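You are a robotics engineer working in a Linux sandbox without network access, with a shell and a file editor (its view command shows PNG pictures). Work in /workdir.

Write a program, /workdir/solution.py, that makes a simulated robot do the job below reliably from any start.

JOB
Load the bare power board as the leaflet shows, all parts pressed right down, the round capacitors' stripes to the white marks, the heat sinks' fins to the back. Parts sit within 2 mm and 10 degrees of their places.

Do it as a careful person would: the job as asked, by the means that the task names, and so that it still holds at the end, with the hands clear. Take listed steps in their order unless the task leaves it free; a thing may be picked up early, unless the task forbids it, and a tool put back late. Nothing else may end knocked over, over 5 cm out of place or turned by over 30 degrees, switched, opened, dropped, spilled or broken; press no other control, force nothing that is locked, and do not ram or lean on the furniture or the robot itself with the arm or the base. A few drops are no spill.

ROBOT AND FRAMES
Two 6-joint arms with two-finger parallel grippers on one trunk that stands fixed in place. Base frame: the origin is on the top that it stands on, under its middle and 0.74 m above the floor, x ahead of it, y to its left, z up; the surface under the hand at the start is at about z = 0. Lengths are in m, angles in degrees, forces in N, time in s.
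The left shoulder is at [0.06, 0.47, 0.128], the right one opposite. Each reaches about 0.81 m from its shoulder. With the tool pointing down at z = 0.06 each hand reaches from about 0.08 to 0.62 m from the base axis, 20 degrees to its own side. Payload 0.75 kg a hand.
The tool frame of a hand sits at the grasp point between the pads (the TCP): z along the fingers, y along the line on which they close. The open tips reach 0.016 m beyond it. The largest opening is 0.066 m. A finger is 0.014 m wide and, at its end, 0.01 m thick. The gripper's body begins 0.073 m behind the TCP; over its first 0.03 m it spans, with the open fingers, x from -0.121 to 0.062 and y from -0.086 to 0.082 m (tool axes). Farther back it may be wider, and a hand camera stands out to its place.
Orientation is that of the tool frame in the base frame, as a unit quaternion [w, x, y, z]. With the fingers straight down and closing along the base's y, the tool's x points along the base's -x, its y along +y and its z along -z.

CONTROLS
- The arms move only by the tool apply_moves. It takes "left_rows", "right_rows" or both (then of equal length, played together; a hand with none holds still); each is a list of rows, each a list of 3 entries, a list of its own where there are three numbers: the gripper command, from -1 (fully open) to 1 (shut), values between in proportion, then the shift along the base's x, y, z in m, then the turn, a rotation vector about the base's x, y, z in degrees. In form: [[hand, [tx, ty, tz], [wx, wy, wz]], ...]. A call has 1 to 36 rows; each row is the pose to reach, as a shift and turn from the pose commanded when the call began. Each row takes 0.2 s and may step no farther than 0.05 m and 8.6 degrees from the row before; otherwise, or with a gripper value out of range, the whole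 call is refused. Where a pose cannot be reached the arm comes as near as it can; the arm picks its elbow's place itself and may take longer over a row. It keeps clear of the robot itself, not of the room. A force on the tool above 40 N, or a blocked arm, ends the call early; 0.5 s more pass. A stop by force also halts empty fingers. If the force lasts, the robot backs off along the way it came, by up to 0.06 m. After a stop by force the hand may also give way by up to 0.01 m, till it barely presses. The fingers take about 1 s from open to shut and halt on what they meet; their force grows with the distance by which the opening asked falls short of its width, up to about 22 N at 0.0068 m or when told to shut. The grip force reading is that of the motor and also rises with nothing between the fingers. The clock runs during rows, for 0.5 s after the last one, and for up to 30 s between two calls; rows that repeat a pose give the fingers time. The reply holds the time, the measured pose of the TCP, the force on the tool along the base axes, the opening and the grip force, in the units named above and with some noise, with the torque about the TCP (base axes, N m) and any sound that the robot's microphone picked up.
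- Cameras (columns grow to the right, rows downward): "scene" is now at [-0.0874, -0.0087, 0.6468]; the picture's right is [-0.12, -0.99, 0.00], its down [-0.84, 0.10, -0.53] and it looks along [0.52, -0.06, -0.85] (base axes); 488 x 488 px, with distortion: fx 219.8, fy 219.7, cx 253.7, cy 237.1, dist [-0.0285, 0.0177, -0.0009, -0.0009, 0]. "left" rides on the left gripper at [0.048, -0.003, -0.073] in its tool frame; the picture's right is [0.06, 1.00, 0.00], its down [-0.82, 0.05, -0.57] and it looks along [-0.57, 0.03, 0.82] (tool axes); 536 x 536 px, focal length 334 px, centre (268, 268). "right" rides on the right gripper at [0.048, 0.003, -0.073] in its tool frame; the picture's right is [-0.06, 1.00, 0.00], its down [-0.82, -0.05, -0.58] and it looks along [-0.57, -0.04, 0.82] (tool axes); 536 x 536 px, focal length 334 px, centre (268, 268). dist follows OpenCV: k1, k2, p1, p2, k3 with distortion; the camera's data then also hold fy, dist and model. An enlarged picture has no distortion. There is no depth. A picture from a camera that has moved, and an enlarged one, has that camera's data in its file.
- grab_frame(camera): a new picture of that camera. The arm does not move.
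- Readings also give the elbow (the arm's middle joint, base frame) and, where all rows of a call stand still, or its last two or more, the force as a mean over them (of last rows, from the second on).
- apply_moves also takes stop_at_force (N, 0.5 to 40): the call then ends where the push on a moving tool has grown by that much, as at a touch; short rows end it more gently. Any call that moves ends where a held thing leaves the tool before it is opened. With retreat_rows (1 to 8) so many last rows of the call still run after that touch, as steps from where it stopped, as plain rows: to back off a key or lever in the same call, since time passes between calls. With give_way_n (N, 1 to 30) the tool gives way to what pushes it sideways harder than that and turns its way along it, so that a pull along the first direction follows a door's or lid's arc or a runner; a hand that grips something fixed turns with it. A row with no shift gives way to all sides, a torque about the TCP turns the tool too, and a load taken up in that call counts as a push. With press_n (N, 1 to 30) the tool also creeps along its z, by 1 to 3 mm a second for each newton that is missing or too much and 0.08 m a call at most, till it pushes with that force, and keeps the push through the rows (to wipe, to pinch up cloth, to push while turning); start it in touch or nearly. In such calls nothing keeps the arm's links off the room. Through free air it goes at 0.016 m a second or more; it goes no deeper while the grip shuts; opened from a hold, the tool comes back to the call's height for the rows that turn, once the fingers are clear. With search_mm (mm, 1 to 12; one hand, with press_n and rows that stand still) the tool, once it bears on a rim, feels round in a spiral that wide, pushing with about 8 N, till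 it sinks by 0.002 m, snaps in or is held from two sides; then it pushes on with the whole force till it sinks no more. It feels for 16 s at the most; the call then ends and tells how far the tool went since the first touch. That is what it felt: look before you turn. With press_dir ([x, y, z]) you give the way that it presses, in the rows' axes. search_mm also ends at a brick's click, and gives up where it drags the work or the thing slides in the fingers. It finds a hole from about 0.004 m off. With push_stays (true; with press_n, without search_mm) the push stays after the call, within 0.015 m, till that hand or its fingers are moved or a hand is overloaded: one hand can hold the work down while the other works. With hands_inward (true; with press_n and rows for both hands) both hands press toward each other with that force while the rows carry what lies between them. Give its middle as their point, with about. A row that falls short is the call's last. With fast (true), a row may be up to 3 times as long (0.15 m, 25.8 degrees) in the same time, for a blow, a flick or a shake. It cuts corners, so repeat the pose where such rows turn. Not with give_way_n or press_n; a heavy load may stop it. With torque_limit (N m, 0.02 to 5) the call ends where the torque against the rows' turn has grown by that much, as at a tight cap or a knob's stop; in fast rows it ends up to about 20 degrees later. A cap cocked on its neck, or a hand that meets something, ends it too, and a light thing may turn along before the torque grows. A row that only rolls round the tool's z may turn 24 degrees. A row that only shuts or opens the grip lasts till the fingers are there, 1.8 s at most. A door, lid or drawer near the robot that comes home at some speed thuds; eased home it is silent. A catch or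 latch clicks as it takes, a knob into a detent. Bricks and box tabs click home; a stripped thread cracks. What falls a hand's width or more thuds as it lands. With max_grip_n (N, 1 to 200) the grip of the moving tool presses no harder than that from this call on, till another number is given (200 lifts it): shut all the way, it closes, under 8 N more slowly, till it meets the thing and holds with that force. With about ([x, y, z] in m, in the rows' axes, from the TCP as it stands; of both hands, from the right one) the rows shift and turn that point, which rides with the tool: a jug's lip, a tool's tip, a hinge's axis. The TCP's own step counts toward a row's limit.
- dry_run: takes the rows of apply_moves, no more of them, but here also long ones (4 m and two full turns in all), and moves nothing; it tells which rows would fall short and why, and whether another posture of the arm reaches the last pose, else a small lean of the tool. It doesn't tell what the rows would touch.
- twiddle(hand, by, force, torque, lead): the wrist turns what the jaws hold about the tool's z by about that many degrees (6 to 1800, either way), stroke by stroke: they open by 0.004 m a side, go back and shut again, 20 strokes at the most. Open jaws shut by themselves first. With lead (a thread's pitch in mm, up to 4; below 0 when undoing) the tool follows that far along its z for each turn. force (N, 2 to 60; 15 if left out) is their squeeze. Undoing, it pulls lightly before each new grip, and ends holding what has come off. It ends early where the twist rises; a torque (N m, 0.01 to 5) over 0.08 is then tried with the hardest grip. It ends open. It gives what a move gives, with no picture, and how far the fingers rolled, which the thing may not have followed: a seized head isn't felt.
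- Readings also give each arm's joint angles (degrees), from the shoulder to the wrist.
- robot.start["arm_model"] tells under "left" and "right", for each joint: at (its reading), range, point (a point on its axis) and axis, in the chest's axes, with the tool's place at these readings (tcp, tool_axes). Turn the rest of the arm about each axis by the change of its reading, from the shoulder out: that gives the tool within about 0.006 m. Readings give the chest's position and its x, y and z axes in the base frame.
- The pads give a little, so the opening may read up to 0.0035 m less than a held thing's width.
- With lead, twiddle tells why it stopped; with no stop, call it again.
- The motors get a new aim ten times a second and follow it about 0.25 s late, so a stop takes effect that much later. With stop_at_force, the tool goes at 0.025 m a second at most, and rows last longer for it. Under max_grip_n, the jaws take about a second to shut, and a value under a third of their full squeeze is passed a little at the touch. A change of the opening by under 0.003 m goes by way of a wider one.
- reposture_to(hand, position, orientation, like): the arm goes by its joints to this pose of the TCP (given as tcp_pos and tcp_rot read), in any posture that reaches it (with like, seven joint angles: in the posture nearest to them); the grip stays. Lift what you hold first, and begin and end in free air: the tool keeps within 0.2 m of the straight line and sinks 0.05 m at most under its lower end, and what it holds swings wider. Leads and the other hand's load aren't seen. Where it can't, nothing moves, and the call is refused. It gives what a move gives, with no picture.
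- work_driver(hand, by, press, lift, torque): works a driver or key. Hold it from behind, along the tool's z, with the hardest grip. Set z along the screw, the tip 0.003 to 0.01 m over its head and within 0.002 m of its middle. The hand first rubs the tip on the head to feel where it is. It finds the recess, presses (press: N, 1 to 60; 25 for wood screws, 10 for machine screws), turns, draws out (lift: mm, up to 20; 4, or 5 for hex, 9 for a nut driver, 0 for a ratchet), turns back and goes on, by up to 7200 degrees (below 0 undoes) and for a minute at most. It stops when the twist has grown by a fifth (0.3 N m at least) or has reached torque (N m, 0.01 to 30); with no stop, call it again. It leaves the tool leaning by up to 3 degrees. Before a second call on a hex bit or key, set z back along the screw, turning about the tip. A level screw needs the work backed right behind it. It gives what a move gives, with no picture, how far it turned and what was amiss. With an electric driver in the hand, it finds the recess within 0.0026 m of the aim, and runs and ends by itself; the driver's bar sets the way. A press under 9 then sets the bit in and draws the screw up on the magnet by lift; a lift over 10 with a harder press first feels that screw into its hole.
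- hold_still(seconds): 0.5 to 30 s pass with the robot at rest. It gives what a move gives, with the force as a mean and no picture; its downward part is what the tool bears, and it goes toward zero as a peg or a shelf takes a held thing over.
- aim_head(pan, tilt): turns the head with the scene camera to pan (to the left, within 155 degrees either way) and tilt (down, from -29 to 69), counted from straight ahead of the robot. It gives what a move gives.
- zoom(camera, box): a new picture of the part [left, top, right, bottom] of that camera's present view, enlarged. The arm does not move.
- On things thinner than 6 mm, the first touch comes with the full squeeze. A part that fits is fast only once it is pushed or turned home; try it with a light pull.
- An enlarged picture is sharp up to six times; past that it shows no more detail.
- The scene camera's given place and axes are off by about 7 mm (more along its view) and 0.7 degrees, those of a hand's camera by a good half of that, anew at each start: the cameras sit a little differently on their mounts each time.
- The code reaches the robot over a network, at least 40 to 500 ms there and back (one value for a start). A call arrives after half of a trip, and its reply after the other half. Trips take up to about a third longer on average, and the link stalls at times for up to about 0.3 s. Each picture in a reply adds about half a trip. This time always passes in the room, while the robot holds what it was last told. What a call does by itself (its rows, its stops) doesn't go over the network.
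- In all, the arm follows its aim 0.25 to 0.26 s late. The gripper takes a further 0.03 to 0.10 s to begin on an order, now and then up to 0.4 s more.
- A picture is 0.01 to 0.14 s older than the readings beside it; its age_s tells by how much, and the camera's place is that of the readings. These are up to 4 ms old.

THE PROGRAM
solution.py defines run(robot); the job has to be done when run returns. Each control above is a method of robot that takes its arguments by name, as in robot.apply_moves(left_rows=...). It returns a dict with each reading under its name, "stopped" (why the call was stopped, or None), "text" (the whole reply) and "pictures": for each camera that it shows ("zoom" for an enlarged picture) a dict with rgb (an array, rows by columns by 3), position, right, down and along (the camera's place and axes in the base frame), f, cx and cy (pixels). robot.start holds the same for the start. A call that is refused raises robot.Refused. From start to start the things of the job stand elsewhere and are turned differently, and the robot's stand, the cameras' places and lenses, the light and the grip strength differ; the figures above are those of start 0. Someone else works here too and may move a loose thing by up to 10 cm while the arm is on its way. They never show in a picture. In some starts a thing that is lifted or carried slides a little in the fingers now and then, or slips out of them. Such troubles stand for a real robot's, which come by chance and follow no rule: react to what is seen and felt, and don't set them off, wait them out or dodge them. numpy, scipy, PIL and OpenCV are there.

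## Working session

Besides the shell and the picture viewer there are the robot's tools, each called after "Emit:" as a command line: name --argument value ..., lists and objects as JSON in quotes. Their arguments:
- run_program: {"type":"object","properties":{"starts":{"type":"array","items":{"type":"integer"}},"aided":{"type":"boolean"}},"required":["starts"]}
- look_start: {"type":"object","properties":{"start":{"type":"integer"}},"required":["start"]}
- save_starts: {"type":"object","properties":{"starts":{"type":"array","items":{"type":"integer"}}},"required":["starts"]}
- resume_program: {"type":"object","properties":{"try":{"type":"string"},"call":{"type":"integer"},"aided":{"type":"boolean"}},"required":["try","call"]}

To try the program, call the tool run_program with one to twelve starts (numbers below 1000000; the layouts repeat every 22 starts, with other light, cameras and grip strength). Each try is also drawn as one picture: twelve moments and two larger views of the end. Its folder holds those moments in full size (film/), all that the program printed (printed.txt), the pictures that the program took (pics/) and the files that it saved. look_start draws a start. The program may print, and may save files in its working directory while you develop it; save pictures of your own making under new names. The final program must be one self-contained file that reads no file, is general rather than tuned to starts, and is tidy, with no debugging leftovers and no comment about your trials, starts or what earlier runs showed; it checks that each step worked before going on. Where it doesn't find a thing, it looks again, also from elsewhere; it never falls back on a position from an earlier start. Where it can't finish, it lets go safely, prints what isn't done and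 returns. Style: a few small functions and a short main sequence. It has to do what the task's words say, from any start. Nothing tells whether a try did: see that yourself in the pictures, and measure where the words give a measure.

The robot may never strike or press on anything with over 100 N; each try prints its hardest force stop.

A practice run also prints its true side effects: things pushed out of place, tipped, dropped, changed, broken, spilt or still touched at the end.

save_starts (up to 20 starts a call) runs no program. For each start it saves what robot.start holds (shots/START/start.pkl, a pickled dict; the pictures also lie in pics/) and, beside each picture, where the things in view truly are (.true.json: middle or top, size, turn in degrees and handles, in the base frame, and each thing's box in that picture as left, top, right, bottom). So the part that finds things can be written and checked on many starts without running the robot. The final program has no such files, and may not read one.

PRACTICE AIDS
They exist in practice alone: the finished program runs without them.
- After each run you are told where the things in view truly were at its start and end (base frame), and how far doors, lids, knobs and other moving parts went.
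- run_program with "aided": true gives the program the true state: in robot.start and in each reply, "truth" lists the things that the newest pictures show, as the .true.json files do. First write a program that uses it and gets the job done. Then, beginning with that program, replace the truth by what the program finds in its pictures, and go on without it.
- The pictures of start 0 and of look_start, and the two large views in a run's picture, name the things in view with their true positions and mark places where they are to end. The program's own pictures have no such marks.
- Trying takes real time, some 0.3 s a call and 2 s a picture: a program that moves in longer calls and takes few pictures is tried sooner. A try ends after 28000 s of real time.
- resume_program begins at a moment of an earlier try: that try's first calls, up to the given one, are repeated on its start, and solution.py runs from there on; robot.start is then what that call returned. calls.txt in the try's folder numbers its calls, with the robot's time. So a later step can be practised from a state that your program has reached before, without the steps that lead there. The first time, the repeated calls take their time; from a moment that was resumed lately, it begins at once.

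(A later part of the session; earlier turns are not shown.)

```bash
cd /workdir; cat src/42_bench.py src/45_survey.py
```

```text
# ---------------------------------------------------------------- where everything is

PLAIN = 30.0
MAT_TOP, FOAM_TOP = 7.0, 15.0
MAT = box((-160, 160), (-450, 450), (-9, MAT_TOP))
FOAMS = [box((-125, 125), (y - 120, y + 120), (0, FOAM_TOP)) for y in (-300, 300)]
FOAM_COLOUR = np.array([1.34, 1, 1.02])
FUSE_RESTS = [box((-140, -126), (y - 3, y + 3), (0, 14)) for y in (27.5, 50.5)]
LEAFLET = Solid(np.array([(x, y, z) for y in (-212, 212) for x, z in ((176, 0), (312, 268), (330, 0))], float))
LOW_THINGS = box((60, 900), (-900, 900), (0, 50))


class Part:
    """A part with its pose (in the room, or in the tool's frame while it is held) and the evidence for it."""

    def __init__(self, name, T, score=99.0):
        self.name, self.shape, self.pose, self.score = name, SHAPES[name], T, score

    @property
    def middle(self):
        return apply(self.pose, self.shape.middle)

    @property
    def solid(self):
        return self.shape.hull.at(self.pose)


def hovering(part, solids):
    """How far a part seems to float over the solids; pins that stick in the foam do not count."""
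    gaps = clearance(apply(part.pose, part.shape.corners), solids)
    stuck = part.pose[2, 2] > 0.99 and gaps.min() < -2.5
    return gaps[part.shape.corners[:, 2] >= (0 if stuck else -PIN)].min()


def let_down(part, eye, solids):
    """A part slid along the line of sight until it rests on something."""
    for _ in range(3):
        gap = np.clip(hovering(part, solids), -6, 6)
        part = Part(part.name, shift(unit(part.middle - eye) * gap) @ part.pose, part.score)
    return part


class Bench:
    """The board, the furniture round it, the loose parts that are known and the slots that are filled."""

    def __init__(self, board):
        self.board, self.loose, self.filled = board, [], []
        self.mistakes, self.astray, self.snags = [], {}, []
        self.furnish(board[:2, 3], 16)

    def furnish(self, middle, leaflet_shift):
        self.mat = shift((*middle, 0))
        self.foams = [foam.at(self.mat) for foam in FOAMS]
        self.rests = [rest.at(self.mat) for rest in FUSE_RESTS]
        self.leaflet = LEAFLET.at(self.mat @ shift(leaflet_shift * Y))

    def forget(self, part):
        """Strikes a part from the record; one that had been seen plainly is to be sought near there."""
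        self.loose = [other for other in self.loose if other is not part]
        self.mistakes.append(part)
        if part.score > PLAIN:
            self.astray[part.name] = part.middle

    def mistaken(self, part):
        """Whether such a part has been wrongly made out at this place more than once."""
        return sum(other.name == part.name and norm(other.middle - part.middle) < 15 for other in self.mistakes) > 1

    def seat(self, slot):
        return self.board @ shift(slot[1:])

    @property
    def holder(self):
        return [s.at(self.board) for s in HOLDER]

    @property
    def furniture(self):
        return FIXTURES + self.foams + [MAT.at(self.mat), self.leaflet] + self.holder

    @property
    def seated(self):
        return [Part(slot.name, self.seat(slot)) for slot in self.filled]

    def taken(self, point):
        """Whether a point lies inside a seated part."""
        return clearance(point, [part.solid for part in self.seated]) < 0

    def solids(self, *without):
        parts = [part for part in self.loose if part not in without] + self.seated
        return self.furniture + [s.at(self.board) for s in CLIPS] + [part.solid for part in parts]

    @property
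    def no_go(self):
        """What the arms keep clear of on their ways, unknown low things included."""
        return self.solids() + KEEP_OUT + [LOW_THINGS]
# ---------------------------------------------------------------- finding the loose parts

GROUND = 12.0
MAP_STEP, MAP_HALF = 1.5, 180


def standing_out(flat):
    """How much each pixel differs from what runs on for longer than any part in some direction."""
    log = (np.log(cv2.medianBlur(flat, 3) + np.float32(25)) * 100 - 320).clip(0, 255).astype(np.uint8)
    opened, closed = np.zeros_like(log), np.full_like(log, 255)
    for angle in np.arange(16) * np.pi / 16:
        end = np.round(25 * spin(2, angle)[:2, 0]).astype(int)
        line = cv2.line(np.zeros((51, 51), np.uint8), tuple(25 - end), tuple(25 + end), 1)
        opened = np.maximum(opened, cv2.morphologyEx(log, cv2.MORPH_OPEN, line))
        closed = np.minimum(closed, cv2.morphologyEx(log, cv2.MORPH_CLOSE, line))
    return np.maximum(log - opened.astype(np.float32), closed - log.astype(np.float32)).max(-1) / 100


def grid(centre, step, half, height):
    ticks = np.arange(-half, half + 1) * step
    return np.stack([*np.meshgrid(ticks + centre[0], ticks + centre[1]), np.full((len(ticks),) * 2, height)], -1)


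def spots_in(view, centre, hues):
    """Places about a centre where something small stands out and has the given hues, the clearest first."""
    def flat(image):
        return view.flattened(image, shift((*centre[:2], GROUND)), MAP_STEP, MAP_HALF)

    marks = soft((standing_out(flat(view.rgb)) - 0.2) / 0.08)
    for hue in hues:
        marks *= 2.5 * flat(likeness(view.hsv, hue))
    marks = cv2.GaussianBlur(marks, (0, 0), 4)
    peaks = (marks == cv2.dilate(marks, np.ones((13, 13)))) & (marks > 0.2)
    return grid(centre, MAP_STEP, MAP_HALF, GROUND)[peaks][np.argsort(-marks[peaks])]


def nearest_arm(rig, point):
    return min(rig.arms, key=lambda arm: norm(point - arm.shoulder[:3, 3]))


def measure_furniture(rig, bench):
    """Balances the cameras' colours on the pink foams; finds the mat by these and the leaflet by its bottom row."""
    centre, match = bench.board[:3, 3], 0
    for side in (-1, 1):
        target = centre + side * 300 * Y
        arm = nearest_arm(rig, target)
        visit(rig, arm, target, (330, 290), downward_sights(25), bench.no_go)
        view, points = rig.look(arm), grid(target, 1, 220, FOAM_TOP)
        pixels, shown = view.project(points), np.array([view.shows(row) for row in points])
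        core = (slice(150, -150),) * 2
        colour = np.median(sample(view.rgb, pixels[core])[shown[core]], 0)
        gains = (FOAM_COLOUR * colour[1] / colour).clip(0.7, 1.4)
        arm.gains = arm.gains * gains
        note("gains", arm.name, 10 * gains)
        pink = likeness(sample(view.tinted(gains).hsv, pixels), "foam") - 0.4
        match = match + cv2.blur(pink * shown, (250, 240))[130:-130, 130:-130]
    middle = centre[:2] + cv2.minMaxLoc(match)[3] - 90
    arm = nearest_arm(rig, centre - 60 * Y)
    sights = [s for s in downward_sights(50) if s[0] > 0.4]
    visit(rig, arm, np.r_[middle + (190, -40), 40], (300, 260), sights, bench.no_go)
    view = rig.look(arm)
    points = np.array([(178 + 0.45 * up, y, 0.89 * up) for y in range(-240, 140) for up in range(25, 70, 5)]) + (*middle, 0)
    saturation = sample(view.hsv, view.project(points))[:, 1]
    shown = view.shows(points)
    profile = ((saturation - saturation[shown].mean()) * shown).reshape(380, -1).sum(1)
    pictures = np.repeat((-1.5, 0, 1, 0, -1.5, 0, 1), (31, 7, 94, 7, 54, 9, 95))
    bench.furnish(middle, np.correlate(profile, pictures).argmax() - 35)
    note("furniture", middle, np.correlate(profile, pictures).argmax() - 35)


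def hues_of(name):
    return set(SHAPES[name].colours) & set(HUES)


def identify(view, spot, names):
    """The likeliest of the named parts at a spot; the grey ones are tried if no coloured one is plain."""
    def fit_of(name):
        return spot_fit(SHAPES[name], [view], spot - sight * (np.median(SHAPES[name].half) - 6), 14, 8)

    sight = unit(spot - view.eye)
    hsv = view.flattened(view.hsv, pose(facing(sight), spot), 1, 22)
    fits = {name: fit_of(name) for name in names for hue in hues_of(name) if 15 < likeness(hsv, hue).sum() < 1300}
    if not any(fit.score > PLAIN and fit.share > 0.6 for fit in fits.values()):
        fits |= {name: fit_of(name) for name in names if not hues_of(name)}
    if not fits:
        return None
    name = max(fits, key=lambda name: fits[name].score)
    fit = best_way_round(SHAPES[name], fits[name], [view])
    note("spot", Part(name, fit.pose), fit, [view])
    return Part(name, fit.pose, fit.score) if fit.score > 5 and fit.share > 0.42 else None


def in_full_view(bench, view, points, margin):
    """Whether a view shows the points with their surroundings, and from near enough."""
    around = [view.shows(points + margin * move) for move in (0 * Z, X, -X, Y, -Y)]
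    hidden = blocked(points + 10 * Z, view.eye, [bench.leaflet, *FIXTURES[1:]])
    return np.all(around, 0) & ~hidden & (norm(points - view.eye, axis=1) < 430)


class Search:
    """A look over the bench for parts of some names: on and about the mat, or farther and on the board too."""

    def __init__(self, rig, bench, names, wide, hues=frozenset()):
        self.rig, self.bench, self.names, self.wide, self.hues = rig, bench, names, wide, hues
        self.tried = []

    def possible(self, points):
        """Whether parts could lie at these points."""
        bench, margin = self.bench, 190 if self.wide else 85
        free = clearance(points + 20 * Z, [*FIXTURES, bench.leaflet] + ([] if self.wide else bench.holder)) > 4
        return free & (abs(points - bench.mat[:3, 3])[:, :2] < MAT.corners.max(0)[:2] + margin).all(1)

    def new_spots(self, view, centre):
        """Spots that have not been looked into and that nothing known accounts for."""
        bench = self.bench
        for spot in spots_in(view, centre, self.hues):
            raised = view.on_level(view.project(spot), BOARD_TOP + 7)
            on_board = (abs(apply(inv(bench.board), raised)[:2]) < (125, 90)).all()
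            known = [s.at(bench.board) for s in CLIPS] if on_board else bench.holder
            known += [part.solid for part in bench.seated]
            known += [part.solid for part in bench.loose if part.score > PLAIN and self.hues <= hues_of(part.name)]
            spot = raised if on_board else spot
            if (self.wide or not on_board) and all(norm(spot - other) > 14 for other in self.tried) \
                    and self.possible(spot[None])[0] and in_full_view(bench, view, spot[None], 25)[0] \
                    and not blocked(spot[None] - 2 * Z, view.eye, known, -2.5)[0]:
                self.tried.append(spot)
                yield spot

    def look_into(self, arm, spot):
        """Records the part at a spot; gives it if it is new."""
        bench, view = self.bench, self.rig.look(arm, spot, 90)
        part = identify(view, spot, self.names)
        if not part or bench.taken(part.middle) or bench.mistaken(part):
            return None
        part = let_down(part, view.eye, bench.furniture)
        same = [other for other in bench.loose if other.name == part.name and norm(part.middle - other.middle) < 14]
        bench.loose = [other for other in bench.loose if other not in same] + [max([part, *same], key=score_of)]
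        return None if same else part

    def parts(self, near):
        """New parts, sought outward from a place: a plain one at once, doubtful ones when their view is done."""
        rig, bench = self.rig, self.bench
        unseen = grid(bench.mat[:2, 3], 35, 19, GROUND).reshape(-1, 3)
        unseen = unseen[self.possible(unseen) & (unseen[:, 0] > 20)]
        unseen[clearance(unseen, bench.holder) < 3, 2] = BOARD_TOP + 12
        while len(unseen):
            unseen = unseen[np.argsort(norm(unseen - near, axis=1))]
            centre = unseen[norm(unseen - unseen[0], axis=1) < 130].mean(0)
            arm, found = nearest_arm(rig, centre), []
            try:
                visit(rig, arm, centre, (310, 250), downward_sights(35), bench.no_go)
            except DeadEnd:
                unseen = unseen[norm(unseen - unseen[0], axis=1) > 60]
                continue
            view = rig.look(arm)
            note("overview", centre, len(unseen))
            for spot in self.new_spots(view, centre):
                found += filter(None, [self.look_into(arm, spot)])
                if len(self.names) == 1 and found and found[-1].score > PLAIN:
                    break
            else:
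                unseen = unseen[~in_full_view(bench, view, unseen, 38) & (norm(unseen - unseen[0], axis=1) > 40)]
            yield from sorted(found, key=score_of, reverse=True)
```

```bash
cd /workdir; cat src/50_plan.py src/60_skills.py
```

```text
# ---------------------------------------------------------------- choosing how to hold a part

HANDOVER_COST, HANDOVER_SLACK, STANDOFF = 3.0, 4.0, 55.0


class Holds:
    """Tool poses in a part's frame, with the width held, the opening that clears the part, and a cost."""

    def __init__(self, poses, widths, spans, costs):
        self.poses, self.widths, self.spans, self.costs = poses, widths, spans, costs

    def __getitem__(self, which):
        return Holds(*[column[which] for column in vars(self).values()])

    def __len__(self):
        return len(self.costs)

    def __or__(self, other):
        return Holds(*map(np.concatenate, zip(vars(self).values(), vars(other).values())))

    def dearer(self, costs):
        """The same holds with costs added, the cheapest first and the impossible ones left out."""
        costs = self.costs + costs
        return Holds(self.poses, self.widths, self.spans, costs)[np.argsort(costs)[:np.sum(costs < NEVER)]]


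def thickness_map(shape, frame):
    """Cells of the frame's x-z plane that the part covers, and its least and greatest y at each."""
    ticks = np.arange(-int(shape.radius), shape.radius)
    cells = np.array(list(product(ticks, [0], ticks)))
    low, high = np.full(len(cells), 99.0), np.full(len(cells), -99.0)
    for colour in {piece.colour for piece in shape.pieces if not piece.mark} - {"pin"}:
        planes = Solid(np.concatenate([p.corners for p in shape.pieces if p.colour == colour])).planes @ frame
        limits = -(cells @ planes[:, :3].T + planes[:, 3]) / (planes[:, 1] + 1e-9)
        a, b = limits[:, planes[:, 1] < -1e-9].max(1), limits[:, planes[:, 1] > -1e-9].min(1)
        low, high = np.where(a < b, np.minimum(low, a), low), np.where(a < b, np.maximum(high, b), high)
    return cells[low < high], low[low < high], high[low < high]


@lru_cache(maxsize=2)
def all_holds(shape):
    """Every pinch in which the finger tips lie well on two opposite sides of a part."""
    axis, found = round_axis(shape), []
    leans, depths = (48, np.arange(4, 10, 0.75)) if axis == 0 else (24, np.array([4, 5.5, 7.5, 10, 13, 16, 20]))
    for closing in spin(2, np.arange(4) * np.pi / 2) if axis is None else spin(axis, np.arange(12) * np.pi / 6):
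        frame = pose(closing, shape.middle)
        cells, low, high = thickness_map(shape, frame)
        for R in spin(1, np.arange(leans) * 2 * np.pi / leans):
            x, _, z = (cells @ R).T
            tips = np.array(list(product(np.arange(-16, 17, 4), z.min() + depths)))
            side, depth = x - tips[:, :1], tips[:, 1:] - z
            under = (depth > -1) & (abs(side) < 8)
            top = np.where(under, high, -99).max(1, keepdims=True)
            bottom = np.where(under, low, 99).min(1, keepdims=True)
            patches = (high > top - 0.7) * (low < bottom + 0.7) * np.exp(-(side / 6.5) ** 6) * (depth / 2).clip(0, 1)
            for (a, b), y1, y0, area, moment in zip(tips, top[:, 0], bottom[:, 0], patches.sum(1), patches @ cells):
                if area > 26:
                    y = (y0 + y1) / 2
                    found.append((frame @ pose(R) @ shift((a, y, b) - TIP), y1 - y0,
                                  2 * max(high.max() - y, y - low.min()), 4 * np.exp(-area / 70) + norm(moment) / area / 10))
    return Holds(*map(np.array, zip(*found))).dearer(0)


def rough_holds(part):
    """Pinches across a lying part's middle from all sides: not firm, but good enough to move it."""
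    corners = apply(part.pose, part.shape.corners) - part.middle
    levels = max(corners[:, 2].min() + 1.5, -8) + np.array([0, 3, 6])
    heading, lean, level = np.array(list(product(np.arange(24) * 15 * DEG, np.arange(-3, 4) * 15 * DEG,
                                                 levels[levels < corners[:, 2].max() - 2.4]))).T
    R = spin(2, heading) @ spin(1, np.pi + lean)
    low, high = (corners @ R[:, :, 1].T).min(0), (corners @ R[:, :, 1].T).max(0)
    depth = -(level + 7 * abs(np.sin(lean))) / np.cos(lean)
    poses = pose(R, part.middle) @ shift(np.outer((low + high) / 2, Y) + np.outer(depth, Z) - TIP)
    askew = 1 - abs(R[:, :, 1] @ part.pose[:3, :3]).max(1)
    return Holds(inv(part.pose) @ poses, np.full(len(R), 2 * part.shape.half.min()), high - low,
                 6 + 12 * askew + (level - levels[0]) / 1.5)


def shuffled(holds, failures):
    """The holds with their costs varied, so that after a failure others are chosen."""
    rng = np.random.default_rng(failures)
    return holds.dearer(min(failures, 3) * 0.8 * (1 + np.sin(holds.poses[:, :3, 1:3].reshape(-1, 6) @ rng.normal(0, 2, 6))))


def hand_outline(holds, slack):
    """Points round each hold's hand in its tool frame, from shut to opened by a slack on each side."""
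    shut = hand_points(0)
    side, outward = np.sign(hand_points(2) - shut), np.minimum(abs(shut[:, 1]) / 10, 1)
    spread = holds.widths[:, None] / 2 + outward * ((holds.spans - holds.widths)[:, None] / 2 + slack)
    return (shut + side * spread[..., None]).astype(np.float32)


def hand_distance(points, holds, slack):
    """The least distance of each set of points, given in the tool's frame, from that hold's hand."""
    folded = points.copy()
    beyond = abs(points[..., 1]) - holds.widths[:, None] / 2
    folded[..., 1] = beyond - beyond.clip(0, (holds.spans - holds.widths)[:, None] / 2 + slack)
    return np.minimum(clearance(folded, fingers(0)[2:], 6), clearance(points, PALM, 24) / 4).min(1)


def tightness(room, least):
    return np.where(room > least, 3 * np.exp((least - np.maximum(room, least)) / 1.3), NEVER)


def placing_costs(arm, holds, T, solids, slack, retreat):
    """The cost of each hold on a part that stands at T, for reach, lean and room round the hand."""
    tools = T @ holds.poses
    lean = np.arccos(np.clip(-tools[:, 2, 2], -1, 1))
    costs = np.where(lean < 50 * DEG, (lean / (30 * DEG)) ** 2, NEVER)
    k = np.flatnonzero(costs < NEVER)
    q = [arm.solve(U) for U in (tools[k], shift(retreat * Z) @ tools[k], tools[k] @ shift(-retreat * Z))]
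    costs[k] += np.max([strain(angles) for angles in q], 0)
    k = np.flatnonzero(costs < NEVER)
    points = apply(tools[k], hand_outline(holds[k], slack))
    room = clearance(points, solids + KEEP_OUT, 12)
    room[:, -len(PALM_POINTS):] = room[:, -len(PALM_POINTS):] / 2 - 2
    costs[k] += tightness(room.min(1, initial=12), 0)
    return costs


def seating_costs(bench, arm, holds, slot):
    """For each of the part's ways round and each hold, the cost of seating the part with it."""
    off_axis = norm(apply(holds.poses, PAD)[:, :2] - SHAPES[slot.name].middle[:2], axis=1)
    lean = 1 - abs(holds.poses[:, 2, 2]) if slot.name != "fuse" else 0
    return np.array([placing_costs(arm, holds, bench.seat(slot) @ twin, bench.solids(), 2, 40)
                     for twin in twins(SHAPES[slot.name])]) + (off_axis / 5) ** 2 + 8 * lean


def picking_costs(bench, arm, holds, part):
    """For each hold the cost of picking the part up with it, and the slack that the fingers get."""
    T = shift(-np.clip(hovering(part, bench.solids(part)), -2.5, 2.5) * Z) @ part.pose
    near = bench.solids(part) + bench.snags
    wide = [solid.widened(3) for solid in near + bench.rests]
    options = [(wide, 5, 0.5), (wide, 3.5, 0.8), (wide, 2, 2), (near, 2, 8)]
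    costs = np.array([placing_costs(arm, holds, T, solids, slack, STANDOFF) + extra for solids, slack, extra in options])
    return costs.min(0), np.array([slack for _, slack, _ in options])[costs.argmin(0)]


def passable(holds, partners, enough):
    """The holds that can pass a part to or from one of the partners, with the whole cost."""
    best = np.full(len(holds), NEVER)
    facing_each = holds.poses[:, :3, 2] @ partners.poses[:, :3, 2].T
    first, second = np.nonzero(facing_each < 0.55)
    costs = HANDOVER_COST + partners.costs[second] + 1.5 * (facing_each[first, second] + 0.1) ** 2
    order = np.argsort(holds.costs[first] + costs)[:90000]
    for k in np.array_split(order, len(order) // 1500 + 1):
        k = k[costs[k] < best[first[k]] - 0.3]
        a, b = holds[first[k]], partners[second[k]]
        between = (inv(a.poses) @ b.poses).astype(np.float32)
        room = hand_distance(apply(between, hand_outline(b, HANDOVER_SLACK)), a, HANDOVER_SLACK)
        free = room > 1.3
        back = apply(inv(between[free]).astype(np.float32), hand_outline(a[free], HANDOVER_SLACK))
        room[free] = np.minimum(room[free], hand_distance(back, b[free], HANDOVER_SLACK))
        np.minimum.at(best, first[k], costs[k] + 2 * tightness(room, 1.3))
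        if np.sum(best < NEVER) >= enough and len(k) and (holds.costs + best).min() < (a.costs + costs[k]).max() + 0.5:
            break
    return holds.dearer(best)


class Ways:
    """The holds from which each arm can get a part into its slot, at once or through the other hand."""

    def __init__(self, rig, bench, slot, failures=0):
        self.rig, self.bench, self.slot = rig, bench, slot
        self.holds = shuffled(all_holds(SHAPES[slot.name]), failures)
        self.seating = {arm: self.direct(arm, self.holds) for arm in rig.arms}

    def direct(self, arm, holds):
        return holds.dearer(seating_costs(self.bench, arm, holds, self.slot).min(0))

    @lru_cache(maxsize=2)
    def between(self, arm):
        return passable(self.holds[:2500], self.seating[self.rig.other(arm)][:200], 200)

    def onward(self, arm, holds, limit=NEVER):
        """The holds with the cost of all that is still to come; ways dearer than a limit are not sought."""
        other, ways = self.rig.other(arm), self.direct(arm, holds)
        for count, seating in ((1, self.seating[other]), (2, self.seating[arm])):
            if len(seating) and len(holds):
                least = holds.costs[0] + seating.costs[0] + count * HANDOVER_COST + (count - 1) * self.holds.costs[0]
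                if least + 1 < ways.costs.min(initial=limit):
                    ways = ways | passable(holds[:600], seating[:400] if count == 1 else self.between(other), 1)
        return ways.dearer(0)


def levelling(part):
    """For a round part, the turn about its axis after which some of its holds close level."""
    axis, up = round_axis(part.shape), part.pose[2, :3]
    if axis is None:
        return np.eye(4)
    return turn(np.arctan2(up[(axis + 2) % 3], up[(axis + 1) % 3]) * np.eye(3)[axis], part.shape.middle)


def plan_pick(rig, bench, part, ways=None):
    """The best arm and hold for picking a part up, with a view to seating it if ways are given."""
    holds, best = (ways.holds if ways else all_holds(part.shape))[:], (NEVER, None, None)
    holds.poses = levelling(part) @ holds.poses
    holds = holds if ways else holds | rough_holds(part)
    for arm in sorted(rig.arms, key=lambda arm: norm(part.middle - arm.shoulder[:3, 3])):
        picks = holds.dearer(picking_costs(bench, arm, holds, part)[0])
        picks = ways.onward(arm, picks, best[0]) if ways else picks
        if len(picks) and picks.costs[0] < best[0]:
            best = picks.costs[0], arm, picks[:1]
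    return best


def present_hold(arm):
    tool, body = inv(arm.load.pose), apply(arm.load.pose, arm.load.shape.corners)
    span = 2 * abs(body[:, 1]).max()
    return Holds(tool[None], np.array([min(arm.width + 2, span)]), np.array([span]), np.zeros(1))


def plan_meeting(rig, bench, giver, hold):
    """Joint angles at which the giver offers its load so that the other hand can take it with a hold."""
    taker, solids = rig.other(giver), bench.no_go
    turns = np.array([facing(z) @ spin(2, roll) for z in directions(260) if z[2] < 0.3 for roll in np.arange(18) * np.pi / 9])
    places = np.array(list(product((260, 340), np.arange(-240, 241, 80), (125, 165, 215, 275))), float)
    over_foam = clearance(places * (1, 1, 0), bench.foams) < -14
    taking, found = giver.load.pose @ hold.poses[0], []
    for place, soft_landing in zip(places, over_foam):
        tools = pose(turns, place) @ shift(-TIP)
        a, b = giver.solve(tools), taker.solve(tools @ taking)
        costs = strain(a) + strain(b) + place[2] / 120 - 0.7 * soft_landing + effort(giver, a) / 15
        found += [(costs[k], tools[k]) for k in np.argsort(costs)[:12] if costs[k] < NEVER]
    for _, T in sorted(found, key=lambda pair: pair[0]):
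        back = np.array([np.eye(4), shift(-STANDOFF * Z)])
        a, b = giver.solve(T @ back), taker.solve(T @ taking @ back)
        if min(leeway(a).min(), leeway(b).min()) > 0 and taker.room(b, solids, 16).min() > 15 \
                and giver.room(a, solids + taker.solids(b[0])[:2], 16).min() > 15:
            return a[0], b[1]
    return None


def plan_handover(rig, bench, giver, ways):
    """The other hand's hold and the arms' meeting, or None if the giver had better seat its load itself."""
    held, taker = present_hold(giver), rig.other(giver)
    own = ways.direct(giver, held).costs.min(initial=NEVER)
    if own < HANDOVER_COST + 2:
        return None
    holds = passable(ways.seating[taker], held, 20)
    if holds.costs.min(initial=NEVER) > 2 * HANDOVER_COST + 3:
        holds = (holds | passable(ways.between(taker), held, 20)).dearer(0)
    for k in np.flatnonzero(holds.costs < own)[:8]:
        meeting = plan_meeting(rig, bench, giver, holds[[k]])
        if meeting:
            return holds[[k]], meeting
    if own >= NEVER:
        raise DeadEnd(f"the {giver.load.name} cannot be passed on")
    return None
# ---------------------------------------------------------------- handling a part

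def close_view(rig, bench, arm, part, unlike=None):
    """An enlarged picture of a part from a free line of sight, well apart from another one if given."""
    solids = bench.solids(part)
    corners = apply(part.pose, part.shape.hull.corners)
    corners = corners[corners[:, 2] > part.middle[2]]
    sights = [s for s in downward_sights(48) if unlike is None or s @ unlike < np.cos(38 * DEG)]
    hidden = np.array([blocked(corners, part.middle - 150 * s, solids, 2).mean() for s in sights])
    clear = np.array(sights)[hidden <= min(np.median(hidden), hidden.min() + 0.3)]
    try:
        visit(rig, arm, part.middle, (130, 175), clear, bench.no_go)
    except DeadEnd:
        visit(rig, arm, part.middle, (150, 200, 260), sights, bench.no_go)
    view = rig.look(arm, part.middle, 2 * part.shape.radius + 36)
    view.screens += [p.solid for p in bench.seated]
    view.screens += [s.at(bench.board) for s in (RAILS if part.middle[2] > BOARD_TOP - 6 else HOLDER)]
    return view


def examine(rig, bench, part):
    """Measures a loose part's pose from two sides; if it is not there, it is struck from the record."""
    arm, shape = nearest_arm(rig, part.middle), part.shape
    views = [close_view(rig, bench, arm, part)]
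    fit = locate(shape, views, part.middle, 14, [part.pose])
    note("first", part, fit, views)
    if convincing(fit):
        part.pose = fit.pose
        line = unit(part.middle - views[0].eye)
        views.append(close_view(rig, bench, arm, part, line))
        starts = [shift(along * line) @ part.pose for along in (-6, -3, 0, 3, 6)]
        fit = locate(shape, views, part.middle, 8, starts + [let_down(part, views[0].eye, bench.furniture).pose])
        note("examine", part, fit, views)
    found = Part(part.name, fit.pose)
    if not convincing(fit) or hovering(found, bench.holder) < -6 or bench.taken(found.middle) and part.name != "fuse cover":
        bench.forget(part)
        return False
    part.pose, part.score = fit.pose, fit.score
    if part.name == "fuse":
        part.pose = part.pose @ levelling(part)
    bench.loose = [other for other in bench.loose if clearance(other.middle, [part.solid]) > 1] + [part]
    return True


def seen_again(rig, arm, part, depth_error=1.5):
    """The fit of a part that is already known well, as this arm's camera sees it now."""
    view = rig.look(arm, part.middle, 2 * part.shape.radius + 20)
    turns, axes = [turn(angle * DEG * Z, part.middle) for angle in (0, -6, 6)], facing(unit(part.middle - view.eye))
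    fit = follow_up(part.shape, part.pose, view, turns, axes.T[:2], trust(1.5, (1.5, 1.5, depth_error), axes))
    note("again", part, fit, [view])
    return fit


def inspect(rig, arm, all_ways=False):
    """Measures how the load lies between the fingers; with all_ways, also which way round it is."""
    load, shape = arm.load, arm.load.shape
    view = rig.look(arm, arm.carried.middle, 2 * shape.radius + 18).moved(inv(arm.tool()))
    turns = [turn(angle * DEG * Y, PAD) for angle in (0, -7, 7, -14, 14, -22, 22, -32, 32)]
    fit = follow_up(shape, load.pose, view, turns, np.array([X, Z]), trust((4, 10, 4), (3, 0.7, 3)))
    note("inspect", load, fit, [view])
    if all_ways or not convincing(fit):
        fit = unless_beaten(fit, best_fit(shape, [fit.pose @ turn(np.pi * Z, shape.middle)], [view]))
        fit = unless_beaten(fit, best_way_round(shape, fit, [view]) if convincing(fit)
                            else locate(shape, [view], load.middle, 10))
        note("other way", load, fit, [view])
    if fit.share < 0.6 and not convincing(fit):
        raise DeadEnd(f"the {load.name} is not seen between the fingers")
    load.pose = by_stripe(shape, fit, [view]).pose


def reach(rig, arm, part, hold, slack):
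    """Slides the fingers round a part, which part() gives as it lies just then."""
    def goal():
        return part().pose @ hold.poses[0]

    depth = TIP[2] - apply(inv(hold.poses[0]), part().shape.corners)[:, 2].min()
    arm.opening = min(hold.spans[0] + 2 * slack, WIDEST)
    rig.settle(arm, goal() @ shift(-(depth + 4) * Z), 1.5, 3)
    rig.settle(arm, goal(), 1.2, 3)
    note("reached", arm.miss(goal()) @ goal()[:3, :3], arm.force)
    if norm(arm.miss(goal())) > 3:
        raise Trouble(f"the fingers did not get round the {part().name}")


def pinch(rig, arm, part, hold):
    """Shuts the fingers on a part and takes it as the load, squared up between them."""
    rig.grip(arm, 0)
    slip = inv(arm.tool()) @ part.pose @ hold.poses[0]
    note("pinch", part.name, arm.width, hold.widths[0], slip)
    if not max(hold.widths[0] - 5, 1.2) < arm.width < hold.spans[0] + 2:
        raise Trouble(f"the fingers missed the {part.name}")
    slip = shift((apply(slip, PAD) - PAD) * (1, 0, 1)) @ turn(rotvec(slip) * Y, PAD)
    arm.load = Part(part.name, slip @ inv(hold.poses[0]))


def let_go(rig, arm, slack, push=np.zeros(3)):
    opening = present_hold(arm).spans[0] + 2 * slack
    arm.load = None
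    rig.grip(arm, opening, push)
    rig.step(arm, arm.tool() @ shift(-STANDOFF * Z))


def ease_out(rig, arm):
    """Tries lifting an upright load; if its pins stick in the foam, rocks it free on the edges of its base."""
    start, foot, weight = arm.tool(), arm.carried.pose[:3, 3], arm.force[2]
    rig.step(arm, shift(8 * Z) @ start)
    note("pulled", arm.miss(shift(8 * Z) @ start), arm.force[2] - weight)
    if arm.miss(shift(8 * Z) @ start)[2] < -1.8 or arm.force[2] < weight - 9:
        side = unit(start[:3, 1] * (1, 1, 0))
        for angle in np.array([10, -10, 20, -20, 28, -28, 0]) * DEG:
            edge = foot + np.sign(angle) * arm.load.shape.half[:2].min() * side
            with suppress(DeadEnd):
                rig.step(arm, shift(6 * Z) @ turn(cross(Z, side) * angle, edge) @ start)


def pick(rig, bench, part, arm, hold):
    slack = picking_costs(bench, arm, hold, part)[1][0]
    arm.opening = WIDEST
    bring(rig, arm, arm.solve(part.pose @ hold.poses[0] @ shift(-STANDOFF * Z)), bench.no_go)
    fit = seen_again(rig, arm, part, 0.12)
    if not convincing(fit):
        raise Trouble(f"the {part.name} has moved")
    part.pose = fit.pose
    try:
        reach(rig, arm, lambda: Part(part.name, shift(-0.8 * (part.name == "fuse") * Z) @ part.pose), hold, slack)
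    except Trouble:
        bench.snags += [solid.at(arm.tool()) for solid in fingers(arm.gap, BEYOND_FINGER)]
        raise
    if part.name == "fuse" and hovering(part, bench.furniture) < 4:
        rig.step(arm, shift(-3 * Z) @ arm.tool())
        note("touched", arm.miss(part.pose @ hold.poses[0]), arm.force)
    pinch(rig, arm, part, hold)
    bench.loose.remove(part)
    bench.snags = []
    if "pin" in part.shape.colours and part.pose[2, 2] > 0.9 and hovering(part, bench.foams) < 8:
        ease_out(rig, arm)
    rig.step(arm, shift(STANDOFF * Z) @ arm.tool())
    inspect(rig, arm, all_ways=True)


def hand_over(rig, bench, giver, hold, meeting):
    taker, planned = rig.other(giver), giver.load.pose
    taker.opening = min(hold.spans[0] + 24, WIDEST)
    travel(rig, dict(zip((giver, taker), meeting)), bench.no_go)
    rig.grip(giver, 0)
    inspect(rig, giver)
    slid = apply(giver.load.pose, giver.load.shape.corners) - apply(planned, giver.load.shape.corners)
    if norm(slid, axis=1).max() > 3 and not len(passable(hold, present_hold(giver), 1)):
        raise Trouble(f"the {giver.load.name} has slid in the fingers")
    fit = seen_again(rig, taker, giver.carried)
    if not convincing(fit):
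        raise Trouble(f"the {giver.load.name} is not seen from the other hand")
    offered = Part(giver.load.name, inv(giver.tool()) @ fit.pose)
    reach(rig, taker, lambda: Part(offered.name, giver.tool() @ offered.pose), hold, HANDOVER_SLACK)
    pinch(rig, taker, Part(offered.name, giver.tool() @ offered.pose), hold)
    let_go(rig, giver, 3)
    inspect(rig, taker, all_ways=True)


def free_spots(bench, radius):
    """Level places on the foams and on the mat before the board, each with the room round it."""
    strip = apply(bench.mat, [(-133, y, MAT_TOP) for y in range(-140, 141, 20)])
    spots = np.concatenate([grid(foam.corners.mean(0), 30, 3, FOAM_TOP).reshape(-1, 3) for foam in bench.foams]
                           + [strip] * int(radius < 22))
    room = clearance(spots + 5 * Z, [part.solid for part in bench.loose] + bench.holder + bench.rests + KEEP_OUT, 70)
    return [(spot, free) for spot, free in zip(spots, room) if free > min(radius + 10, room.max() - 1)]


def set_down(rig, bench, arm, for_both=False):
    """Lays the load on a free spot in the hand's handiest attitude, if asked where both hands reach it."""
    load, options = arm.load, []
    for (spot, free), heading in product(free_spots(bench, load.shape.radius), np.arange(8) * np.pi / 4):
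        T = pose(spin(2, heading) @ DOWNWARD) @ load.pose
        T = shift(spot - apply(T, load.shape.middle)) @ laid_flat(load.shape, T)
        lowest = np.r_[apply(T, load.shape.corners), apply(T @ inv(load.pose), hand_points(arm.gap))][:, 2].min()
        T = shift((spot[2] + 1 - lowest) * Z) @ T @ inv(load.pose)
        own, others = (strain(a.solve(np.array([T, shift(STANDOFF * Z) @ T]))).max() for a in (arm, rig.other(arm)))
        options.append((own + for_both * min(others, 20) + effort(arm, arm.solve(T)) / 5 - free / 10 - spot[2] / 4, T))
    T = min(options, key=lambda option: option[0])[1]
    bring(rig, arm, arm.solve(shift(STANDOFF * Z) @ T), bench.no_go)
    rig.step(arm, T)
    bench.loose.append(arm.carried)
    let_go(rig, arm, 5)
```

```bash
cd /workdir; cat src/70_seat.py src/90_main.py
```

```text
# ---------------------------------------------------------------- seating a part

ENTRY = {"fuse": 6.0, "fuse cover": 9.0}


def check_board(rig, bench, arm, slot):
    """Refits the board's pose about a slot as this arm's camera sees it now."""
    view = rig.look(arm)
    view.screens += [part.solid for part in bench.seated + ([arm.carried] if arm.load else [])]
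    known = board_pose(*bench.board[:2, 3], heading_of(bench.board))
    fit = fit_print(known, view, (2.5, 2, 1.5, 1, 1), trust((0.1, 0.1, 0.3), (1, 1, 0.4)))
    if fit.share < 0.6:
        fit = max(fit, search_print(view, known[:2, 3], 110, heading_of(known) + np.arange(-15, 16, 3) * DEG), key=score_of)
    note("print", fit.score, fit.share, inv(bench.board) @ fit.pose)
    if fit.score > 20 and fit.share > 0.5:
        bench.board = pose(spin(2, heading_of(fit.pose)), apply(fit.pose, slot[1:])) @ shift(-np.array(slot[1:]))


def off_seat(bench, slot, T):
    """For a part at this pose, how far its foot is beside its seat and how far above it at the most."""
    shape = SHAPES[slot.name]
    foot = np.array([X, -X, Y / 2, -Y / 2]) * shape.half * (0.8, slot.name != "fuse", 0)
    offsets = min((apply(inv(bench.seat(slot)) @ T @ twin, foot) - foot for twin in twins(shape)), key=norm)
    if slot.name != "fuse" and T[2, 2] < 0.9:
        return NEVER, NEVER
    return norm(offsets[:, :2], axis=1).max(), offsets[:, 2].max()


def engaged(bench, slot, T):
    """Whether a part at this pose has entered its slot."""
    aside, above = off_seat(bench, slot, T)
    return aside < 4 and above < ENTRY.get(slot.name, PIN) - 2


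def seating_pose(bench, arm, slot):
    """The handiest pose of the tool at which its load is seated."""
    costs = seating_costs(bench, arm, present_hold(arm), slot)[:, 0]
    if costs.min() >= NEVER:
        raise Trouble(f"the {slot.name} lies badly in the fingers")
    return bench.seat(slot) @ twins(arm.load.shape)[costs.argmin()] @ inv(arm.load.pose)


def line_up(rig, bench, arm, slot):
    """Brings the load over its slot and looks at both; gives the tool's pose at which it is seated."""
    goal = seating_pose(bench, arm, slot)
    for _ in range(2):
        bring(rig, arm, arm.solve(shift(48 * Z) @ goal), bench.no_go)
        check_board(rig, bench, arm, slot)
        inspect(rig, arm, all_ways=True)
        planned, goal = goal, seating_pose(bench, arm, slot)
        if norm(rotvec(goal @ inv(planned))) < 20 * DEG and norm((goal - planned)[:3, 3]) < 15:
            return goal
    raise Trouble(f"the {slot.name} could not be lined up")


def firm_pushes(bench, slot, T):
    """Forces for a part that has entered; the fuse is also worked lengthwise, off the stops at its ends."""
    inward = bench.board[:3, 0] * np.sign((bench.seat(slot) - T)[:3, 3] @ bench.board[:3, 0])
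    return [side * inward - 13 * Z for side in ((0, 4, -4, 8, -8) if slot.name == "fuse" else (0, 0))]


def go_in(rig, bench, arm, slot, goal):
    """Lowers the load, pushes it in and feels round if it stands on something; tells whether it has entered."""
    def height():
        return off_seat(bench, slot, arm.carried.pose)[1]

    def short(level):
        return rig.latched <= latched if slot.name in LATCHING else height() > level

    def work(forces):
        for force in forces:
            if short(1) and (force[2] > -10 or height() < entry - 1.6):
                rig.push(arm, force)
                note("pushed", arm, slot, bench)

    entry, latched = ENTRY.get(slot.name, PIN), rig.latched
    rig.step(arm, shift((entry + 5) * Z) @ goal)
    rig.settle(arm, shift((entry + 1.5) * Z) @ goal, (0.7, 0.7, 1.5), 5)
    note("above", arm, slot, bench)
    rig.step(arm, shift((entry - 3) * Z) @ goal)
    note("down", arm, slot, bench)
    work([-4 * Z, -9 * Z, *firm_pushes(bench, slot, arm.carried.pose)])
    if short(2.2):
        rig.feel_round(arm)
        note("felt", arm, slot, bench)
        work(firm_pushes(bench, slot, arm.carried.pose))
    if rig.latched > latched:
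        return True
    with suppress(DeadEnd):
        inspect(rig, arm)
    note("seen", arm, slot, bench)
    return engaged(bench, slot, arm.carried.pose)


def insert(rig, bench, arm, slot):
    for _ in range(3):
        if go_in(rig, bench, arm, slot, line_up(rig, bench, arm, slot)):
            bench.filled.append(slot)
            return let_go(rig, arm, 2.5, -4 * Z)
        rig.step(arm, shift(40 * Z) @ arm.tool())
    raise DeadEnd(f"the {slot.name} does not go in")


def pressing_holds():
    """Poses of the shut hand, upright or leaning, with its tips across a part and their lowest point at the origin."""
    leans, tip = np.arange(-24, 25, 12) * DEG, finger_corners([(0, -7, 7, -10, 10)], 1, 0)
    turns = [spin(2, a) @ spin(0, b) @ spin(1, c) @ DOWNWARD for a, b, c in product((-np.pi / 2, np.pi / 2), leans, leans)]
    poses = [pose(R) @ shift(-tip[tip @ R[2] < (tip @ R[2]).min() + 0.1].mean(0)) for R in turns]
    return Holds(np.array(poses), *np.zeros((3, len(poses))))


def press_home(rig, bench, slot, force):
    """Presses on the top of a part with shut fingers; gives how far it stands proud as they feel it."""
    def top():
        return bench.seat(slot) @ shift((SHAPES[slot.name].middle + SHAPES[slot.name].half) * Z)

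    holds, over = pressing_holds(), shift(3 * Z) @ top()
    costs = np.array([placing_costs(arm, holds, over, bench.solids(), 0, 40) + effort(arm, arm.solve(over @ holds.poses)) / 2
                      for arm in rig.arms])
    which, k = divmod(costs.argmin(), len(holds))
    arm = rig.arms[which]
    arm.opening = 0
    bring(rig, arm, arm.solve(shift(40 * Z) @ top() @ holds.poses[k]), bench.no_go)
    check_board(rig, bench, arm, slot)
    goal = top() @ holds.poses[k]
    rig.settle(arm, shift(5 * Z) @ goal, (1.2, 1.2, 3), 3)
    rig.step(arm, goal)
    for share in (0.6, 1, 1):
        if arm.miss(goal)[2] > -2:
            rig.push(arm, -share * force * Z)
            note("top press", arm.name, arm.miss(goal), arm.force, goal[2, :2] * 57)
    proud = arm.miss(goal)[2]
    rig.step(arm, shift(STANDOFF * Z) @ arm.tool())
    rig.grip(arm, WIDEST)
    return proud


def plainly_in(rig, bench, slot):
    """Whether one look from the nearest hand shows the part in its slot and the right way round."""
    part = Part(slot.name, bench.seat(slot))
    arm = min(rig.arms, key=lambda arm: norm(arm.tool()[:3, 3] - part.middle))
    view = rig.look(arm, part.middle, 2 * part.shape.radius + 30)
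    view.screens += [other.solid for other in bench.seated if norm(other.middle - part.middle) > 5]
    starts = [shift(height * Z) @ part.pose for height in (0, 1.5, 3, 4.5)]
    fit = best_fit(part.shape, starts, [view], stiffness=trust((2, 2, 2), (0.3, 0.3, 1.5)))
    note("seated", part, fit, [view])
    return convincing(fit) and engaged(bench, slot, fit.pose) and abs(stripe_angle(part.shape, fit.pose, view)) < 40 * DEG


def measured_in(rig, bench, slot, most):
    """Whether two looks show the part in its slot, at most so proud; if not, it counts as loose again."""
    part = Part(slot.name, bench.seat(slot))
    bench.filled.remove(slot)
    bench.loose.append(part)
    found = examine(rig, bench, part)
    aside, above = off_seat(bench, slot, part.pose)
    note("off seat", aside, above)
    if not found or aside > 3.5 or above > most:
        return False
    bench.loose.remove(part)
    bench.filled.append(slot)
    return True


def check_in_place(rig, bench, slot):
    if not plainly_in(rig, bench, slot) and not measured_in(rig, bench, slot, ENTRY.get(slot.name, PIN) - 1.5):
        raise Trouble(f"the {slot.name} has not stayed in its place")


def unlatched(rig, bench):
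    """How many of the parts on the board have yet to be heard to latch."""
    return sum(slot.name in LATCHING for slot in bench.filled) - rig.latched


def confirm(rig, bench, slot):
    """Presses a part right down in its slot and makes sure of it by sound or touch, or else by sight."""
    check_in_place(rig, bench, slot)
    for force in (16, 24):
        proud = press_home(rig, bench, slot, force)
        check_in_place(rig, bench, slot)
        if unlatched(rig, bench) <= 0 if slot.name in LATCHING else -2 < proud < 1:
            return
    if not measured_in(rig, bench, slot, 1.5):
        raise Trouble(f"the {slot.name} does not go right down")
# ---------------------------------------------------------------- the job

TRIES, PATIENCE = 10, 1200.0


def candidates(rig, bench, name):
    """The known parts of a name, the plainest first; then, or if one has gone astray, what a search turns up."""
    def known():
        return sorted((part for part in bench.loose if part.name == name), key=score_of, reverse=True)

    if name not in bench.astray:
        yield from known()
    near = bench.astray.pop(name, bench.board[:3, 3])
    for hues in [hues_of(name), set()] if hues_of(name) else [set()]:
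        yield from Search(rig, bench, [name], True, hues).parts(near)
    yield from known()
    bench.mistakes = []


def make_room(rig, bench, part):
    """Lays a part that cannot be used as it lies where both hands reach it, or else moves one of its neighbours."""
    for other in sorted(bench.loose, key=lambda other: norm(other.middle - part.middle)):
        if other is part or norm(other.middle - part.middle) < 70 and examine(rig, bench, other):
            _, arm, hold = plan_pick(rig, bench, other)
            if arm:
                pick(rig, bench, other, arm, hold)
                return set_down(rig, bench, arm, for_both=other is part)
    bench.snags = []
    raise Trouble(f"there is no room to grasp the {part.name}")


def fetch(rig, bench, ways):
    """Finds a part for the slot and picks it up; gives the arm that holds it."""
    name = ways.slot.name
    for _ in range(3):
        part = next((part for part in candidates(rig, bench, name) if examine(rig, bench, part)), None)
        if part is None:
            raise Trouble(f"no {name} was found")
        _, arm, hold = plan_pick(rig, bench, part, ways)
        if arm:
            note("pick", name, _, arm.name, part.pose[2, :3], hold.poses[0][:3, 1], hold.poses[0][:3, 2], apply(hold.poses[0], PAD))
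            pick(rig, bench, part, arm, hold)
            return arm
        note("room", name, part.pose)
        make_room(rig, bench, part)
    raise Trouble(f"no way was found to use the {name}")


def fill(rig, bench, slot, failures):
    """Gets a part into a slot, passing it between the hands until one can seat it."""
    ways = Ways(rig, bench, slot, failures)
    arm = next((arm for arm in rig.arms if arm.load), None) or fetch(rig, bench, ways)
    for _ in range(3):
        plan = plan_handover(rig, bench, arm, ways)
        if plan is None:
            break
        note("pass", plan[0].costs[0], plan[0].poses[0][:3, 1], plan[0].poses[0][:3, 2], apply(plan[0].poses[0], PAD))
        hand_over(rig, bench, arm, *plan)
        arm = rig.other(arm)
    insert(rig, bench, arm, slot)


def free_hands(rig, bench, keep=None):
    """Gets the hands clear of things; unless a part of the given name is to be kept, they are emptied and parked."""
    for arm in sorted(rig.arms, key=lambda arm: arm.load is not None):
        if not arm.load and arm.opening == 0:
            rig.grip(arm, arm.width + 8)
        if arm.room(arm.q, bench.no_go + rig.other(arm).solids(), 11) < 10:
            with suppress(DeadEnd):
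                rig.step(arm, shift(STANDOFF * Z) @ arm.tool() if arm.load else arm.tool() @ shift(-STANDOFF * Z))
    for arm in rig.arms:
        if arm.load and arm.load.name != keep:
            set_down(rig, bench, arm)
    if keep is None:
        with suppress(DeadEnd):
            travel(rig, {arm: resting(arm) for arm in rig.arms}, bench.no_go)


def load_slot(rig, bench, slot):
    """Tries until a part is seen to be seated in the slot; tells whether it is."""
    keep, deadline = slot.name, rig.time + PATIENCE
    for failures in takewhile(lambda _: rig.time < deadline, range(TRIES)):
        note("checkpoint", rig, bench)
        try:
            if failures:
                free_hands(rig, bench, keep)
            if slot not in bench.filled:
                fill(rig, bench, slot, failures)
            confirm(rig, bench, slot)
            return True
        except Trouble as trouble:
            print(f"{trouble}; trying again")
            keep = None if isinstance(trouble, DeadEnd) or failures % 3 == 2 else slot.name
            if isinstance(trouble, Lost):
                bench.astray[trouble.part.name] = trouble.part.middle
    return False


def latch_again(rig, bench):
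    """Goes over the latching parts again if one has been heard to come loose; tells whether all are seated."""
    for slot in [slot for slot in bench.filled[::-1] if slot.name in LATCHING and slot.name != "fuse"]:
        if unlatched(rig, bench) > 0 and not load_slot(rig, bench, slot):
            return False
    rig.latched += unlatched(rig, bench)
    return True


def prepare(rig):
    """Calibrates the arms and looks the bench over; gives what was learnt, or None."""
    for _ in range(3):
        try:
            bench = Bench(calibrate(rig))
            measure_furniture(rig, bench)
            list(Search(rig, bench, list(SHAPES), False).parts(bench.board[:3, 3]))
            return bench
        except Trouble as trouble:
            print(f"{trouble}; trying again")
    return None


def withdraw(rig, bench):
    for _ in range(3):
        with suppress(Trouble):
            return free_hands(rig, bench)


def run(robot):
    rig = Rig(robot)
    bench = prepare(rig)
    if not bench:
        return print("nothing is loaded")
    to_do = list(SLOTS)
    while to_do and load_slot(rig, bench, to_do[0]) and latch_again(rig, bench):
        to_do.pop(0)
    withdraw(rig, bench)
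    print("not done: " + ", ".join(slot.name for slot in to_do) if to_do else "all parts are seated")
```

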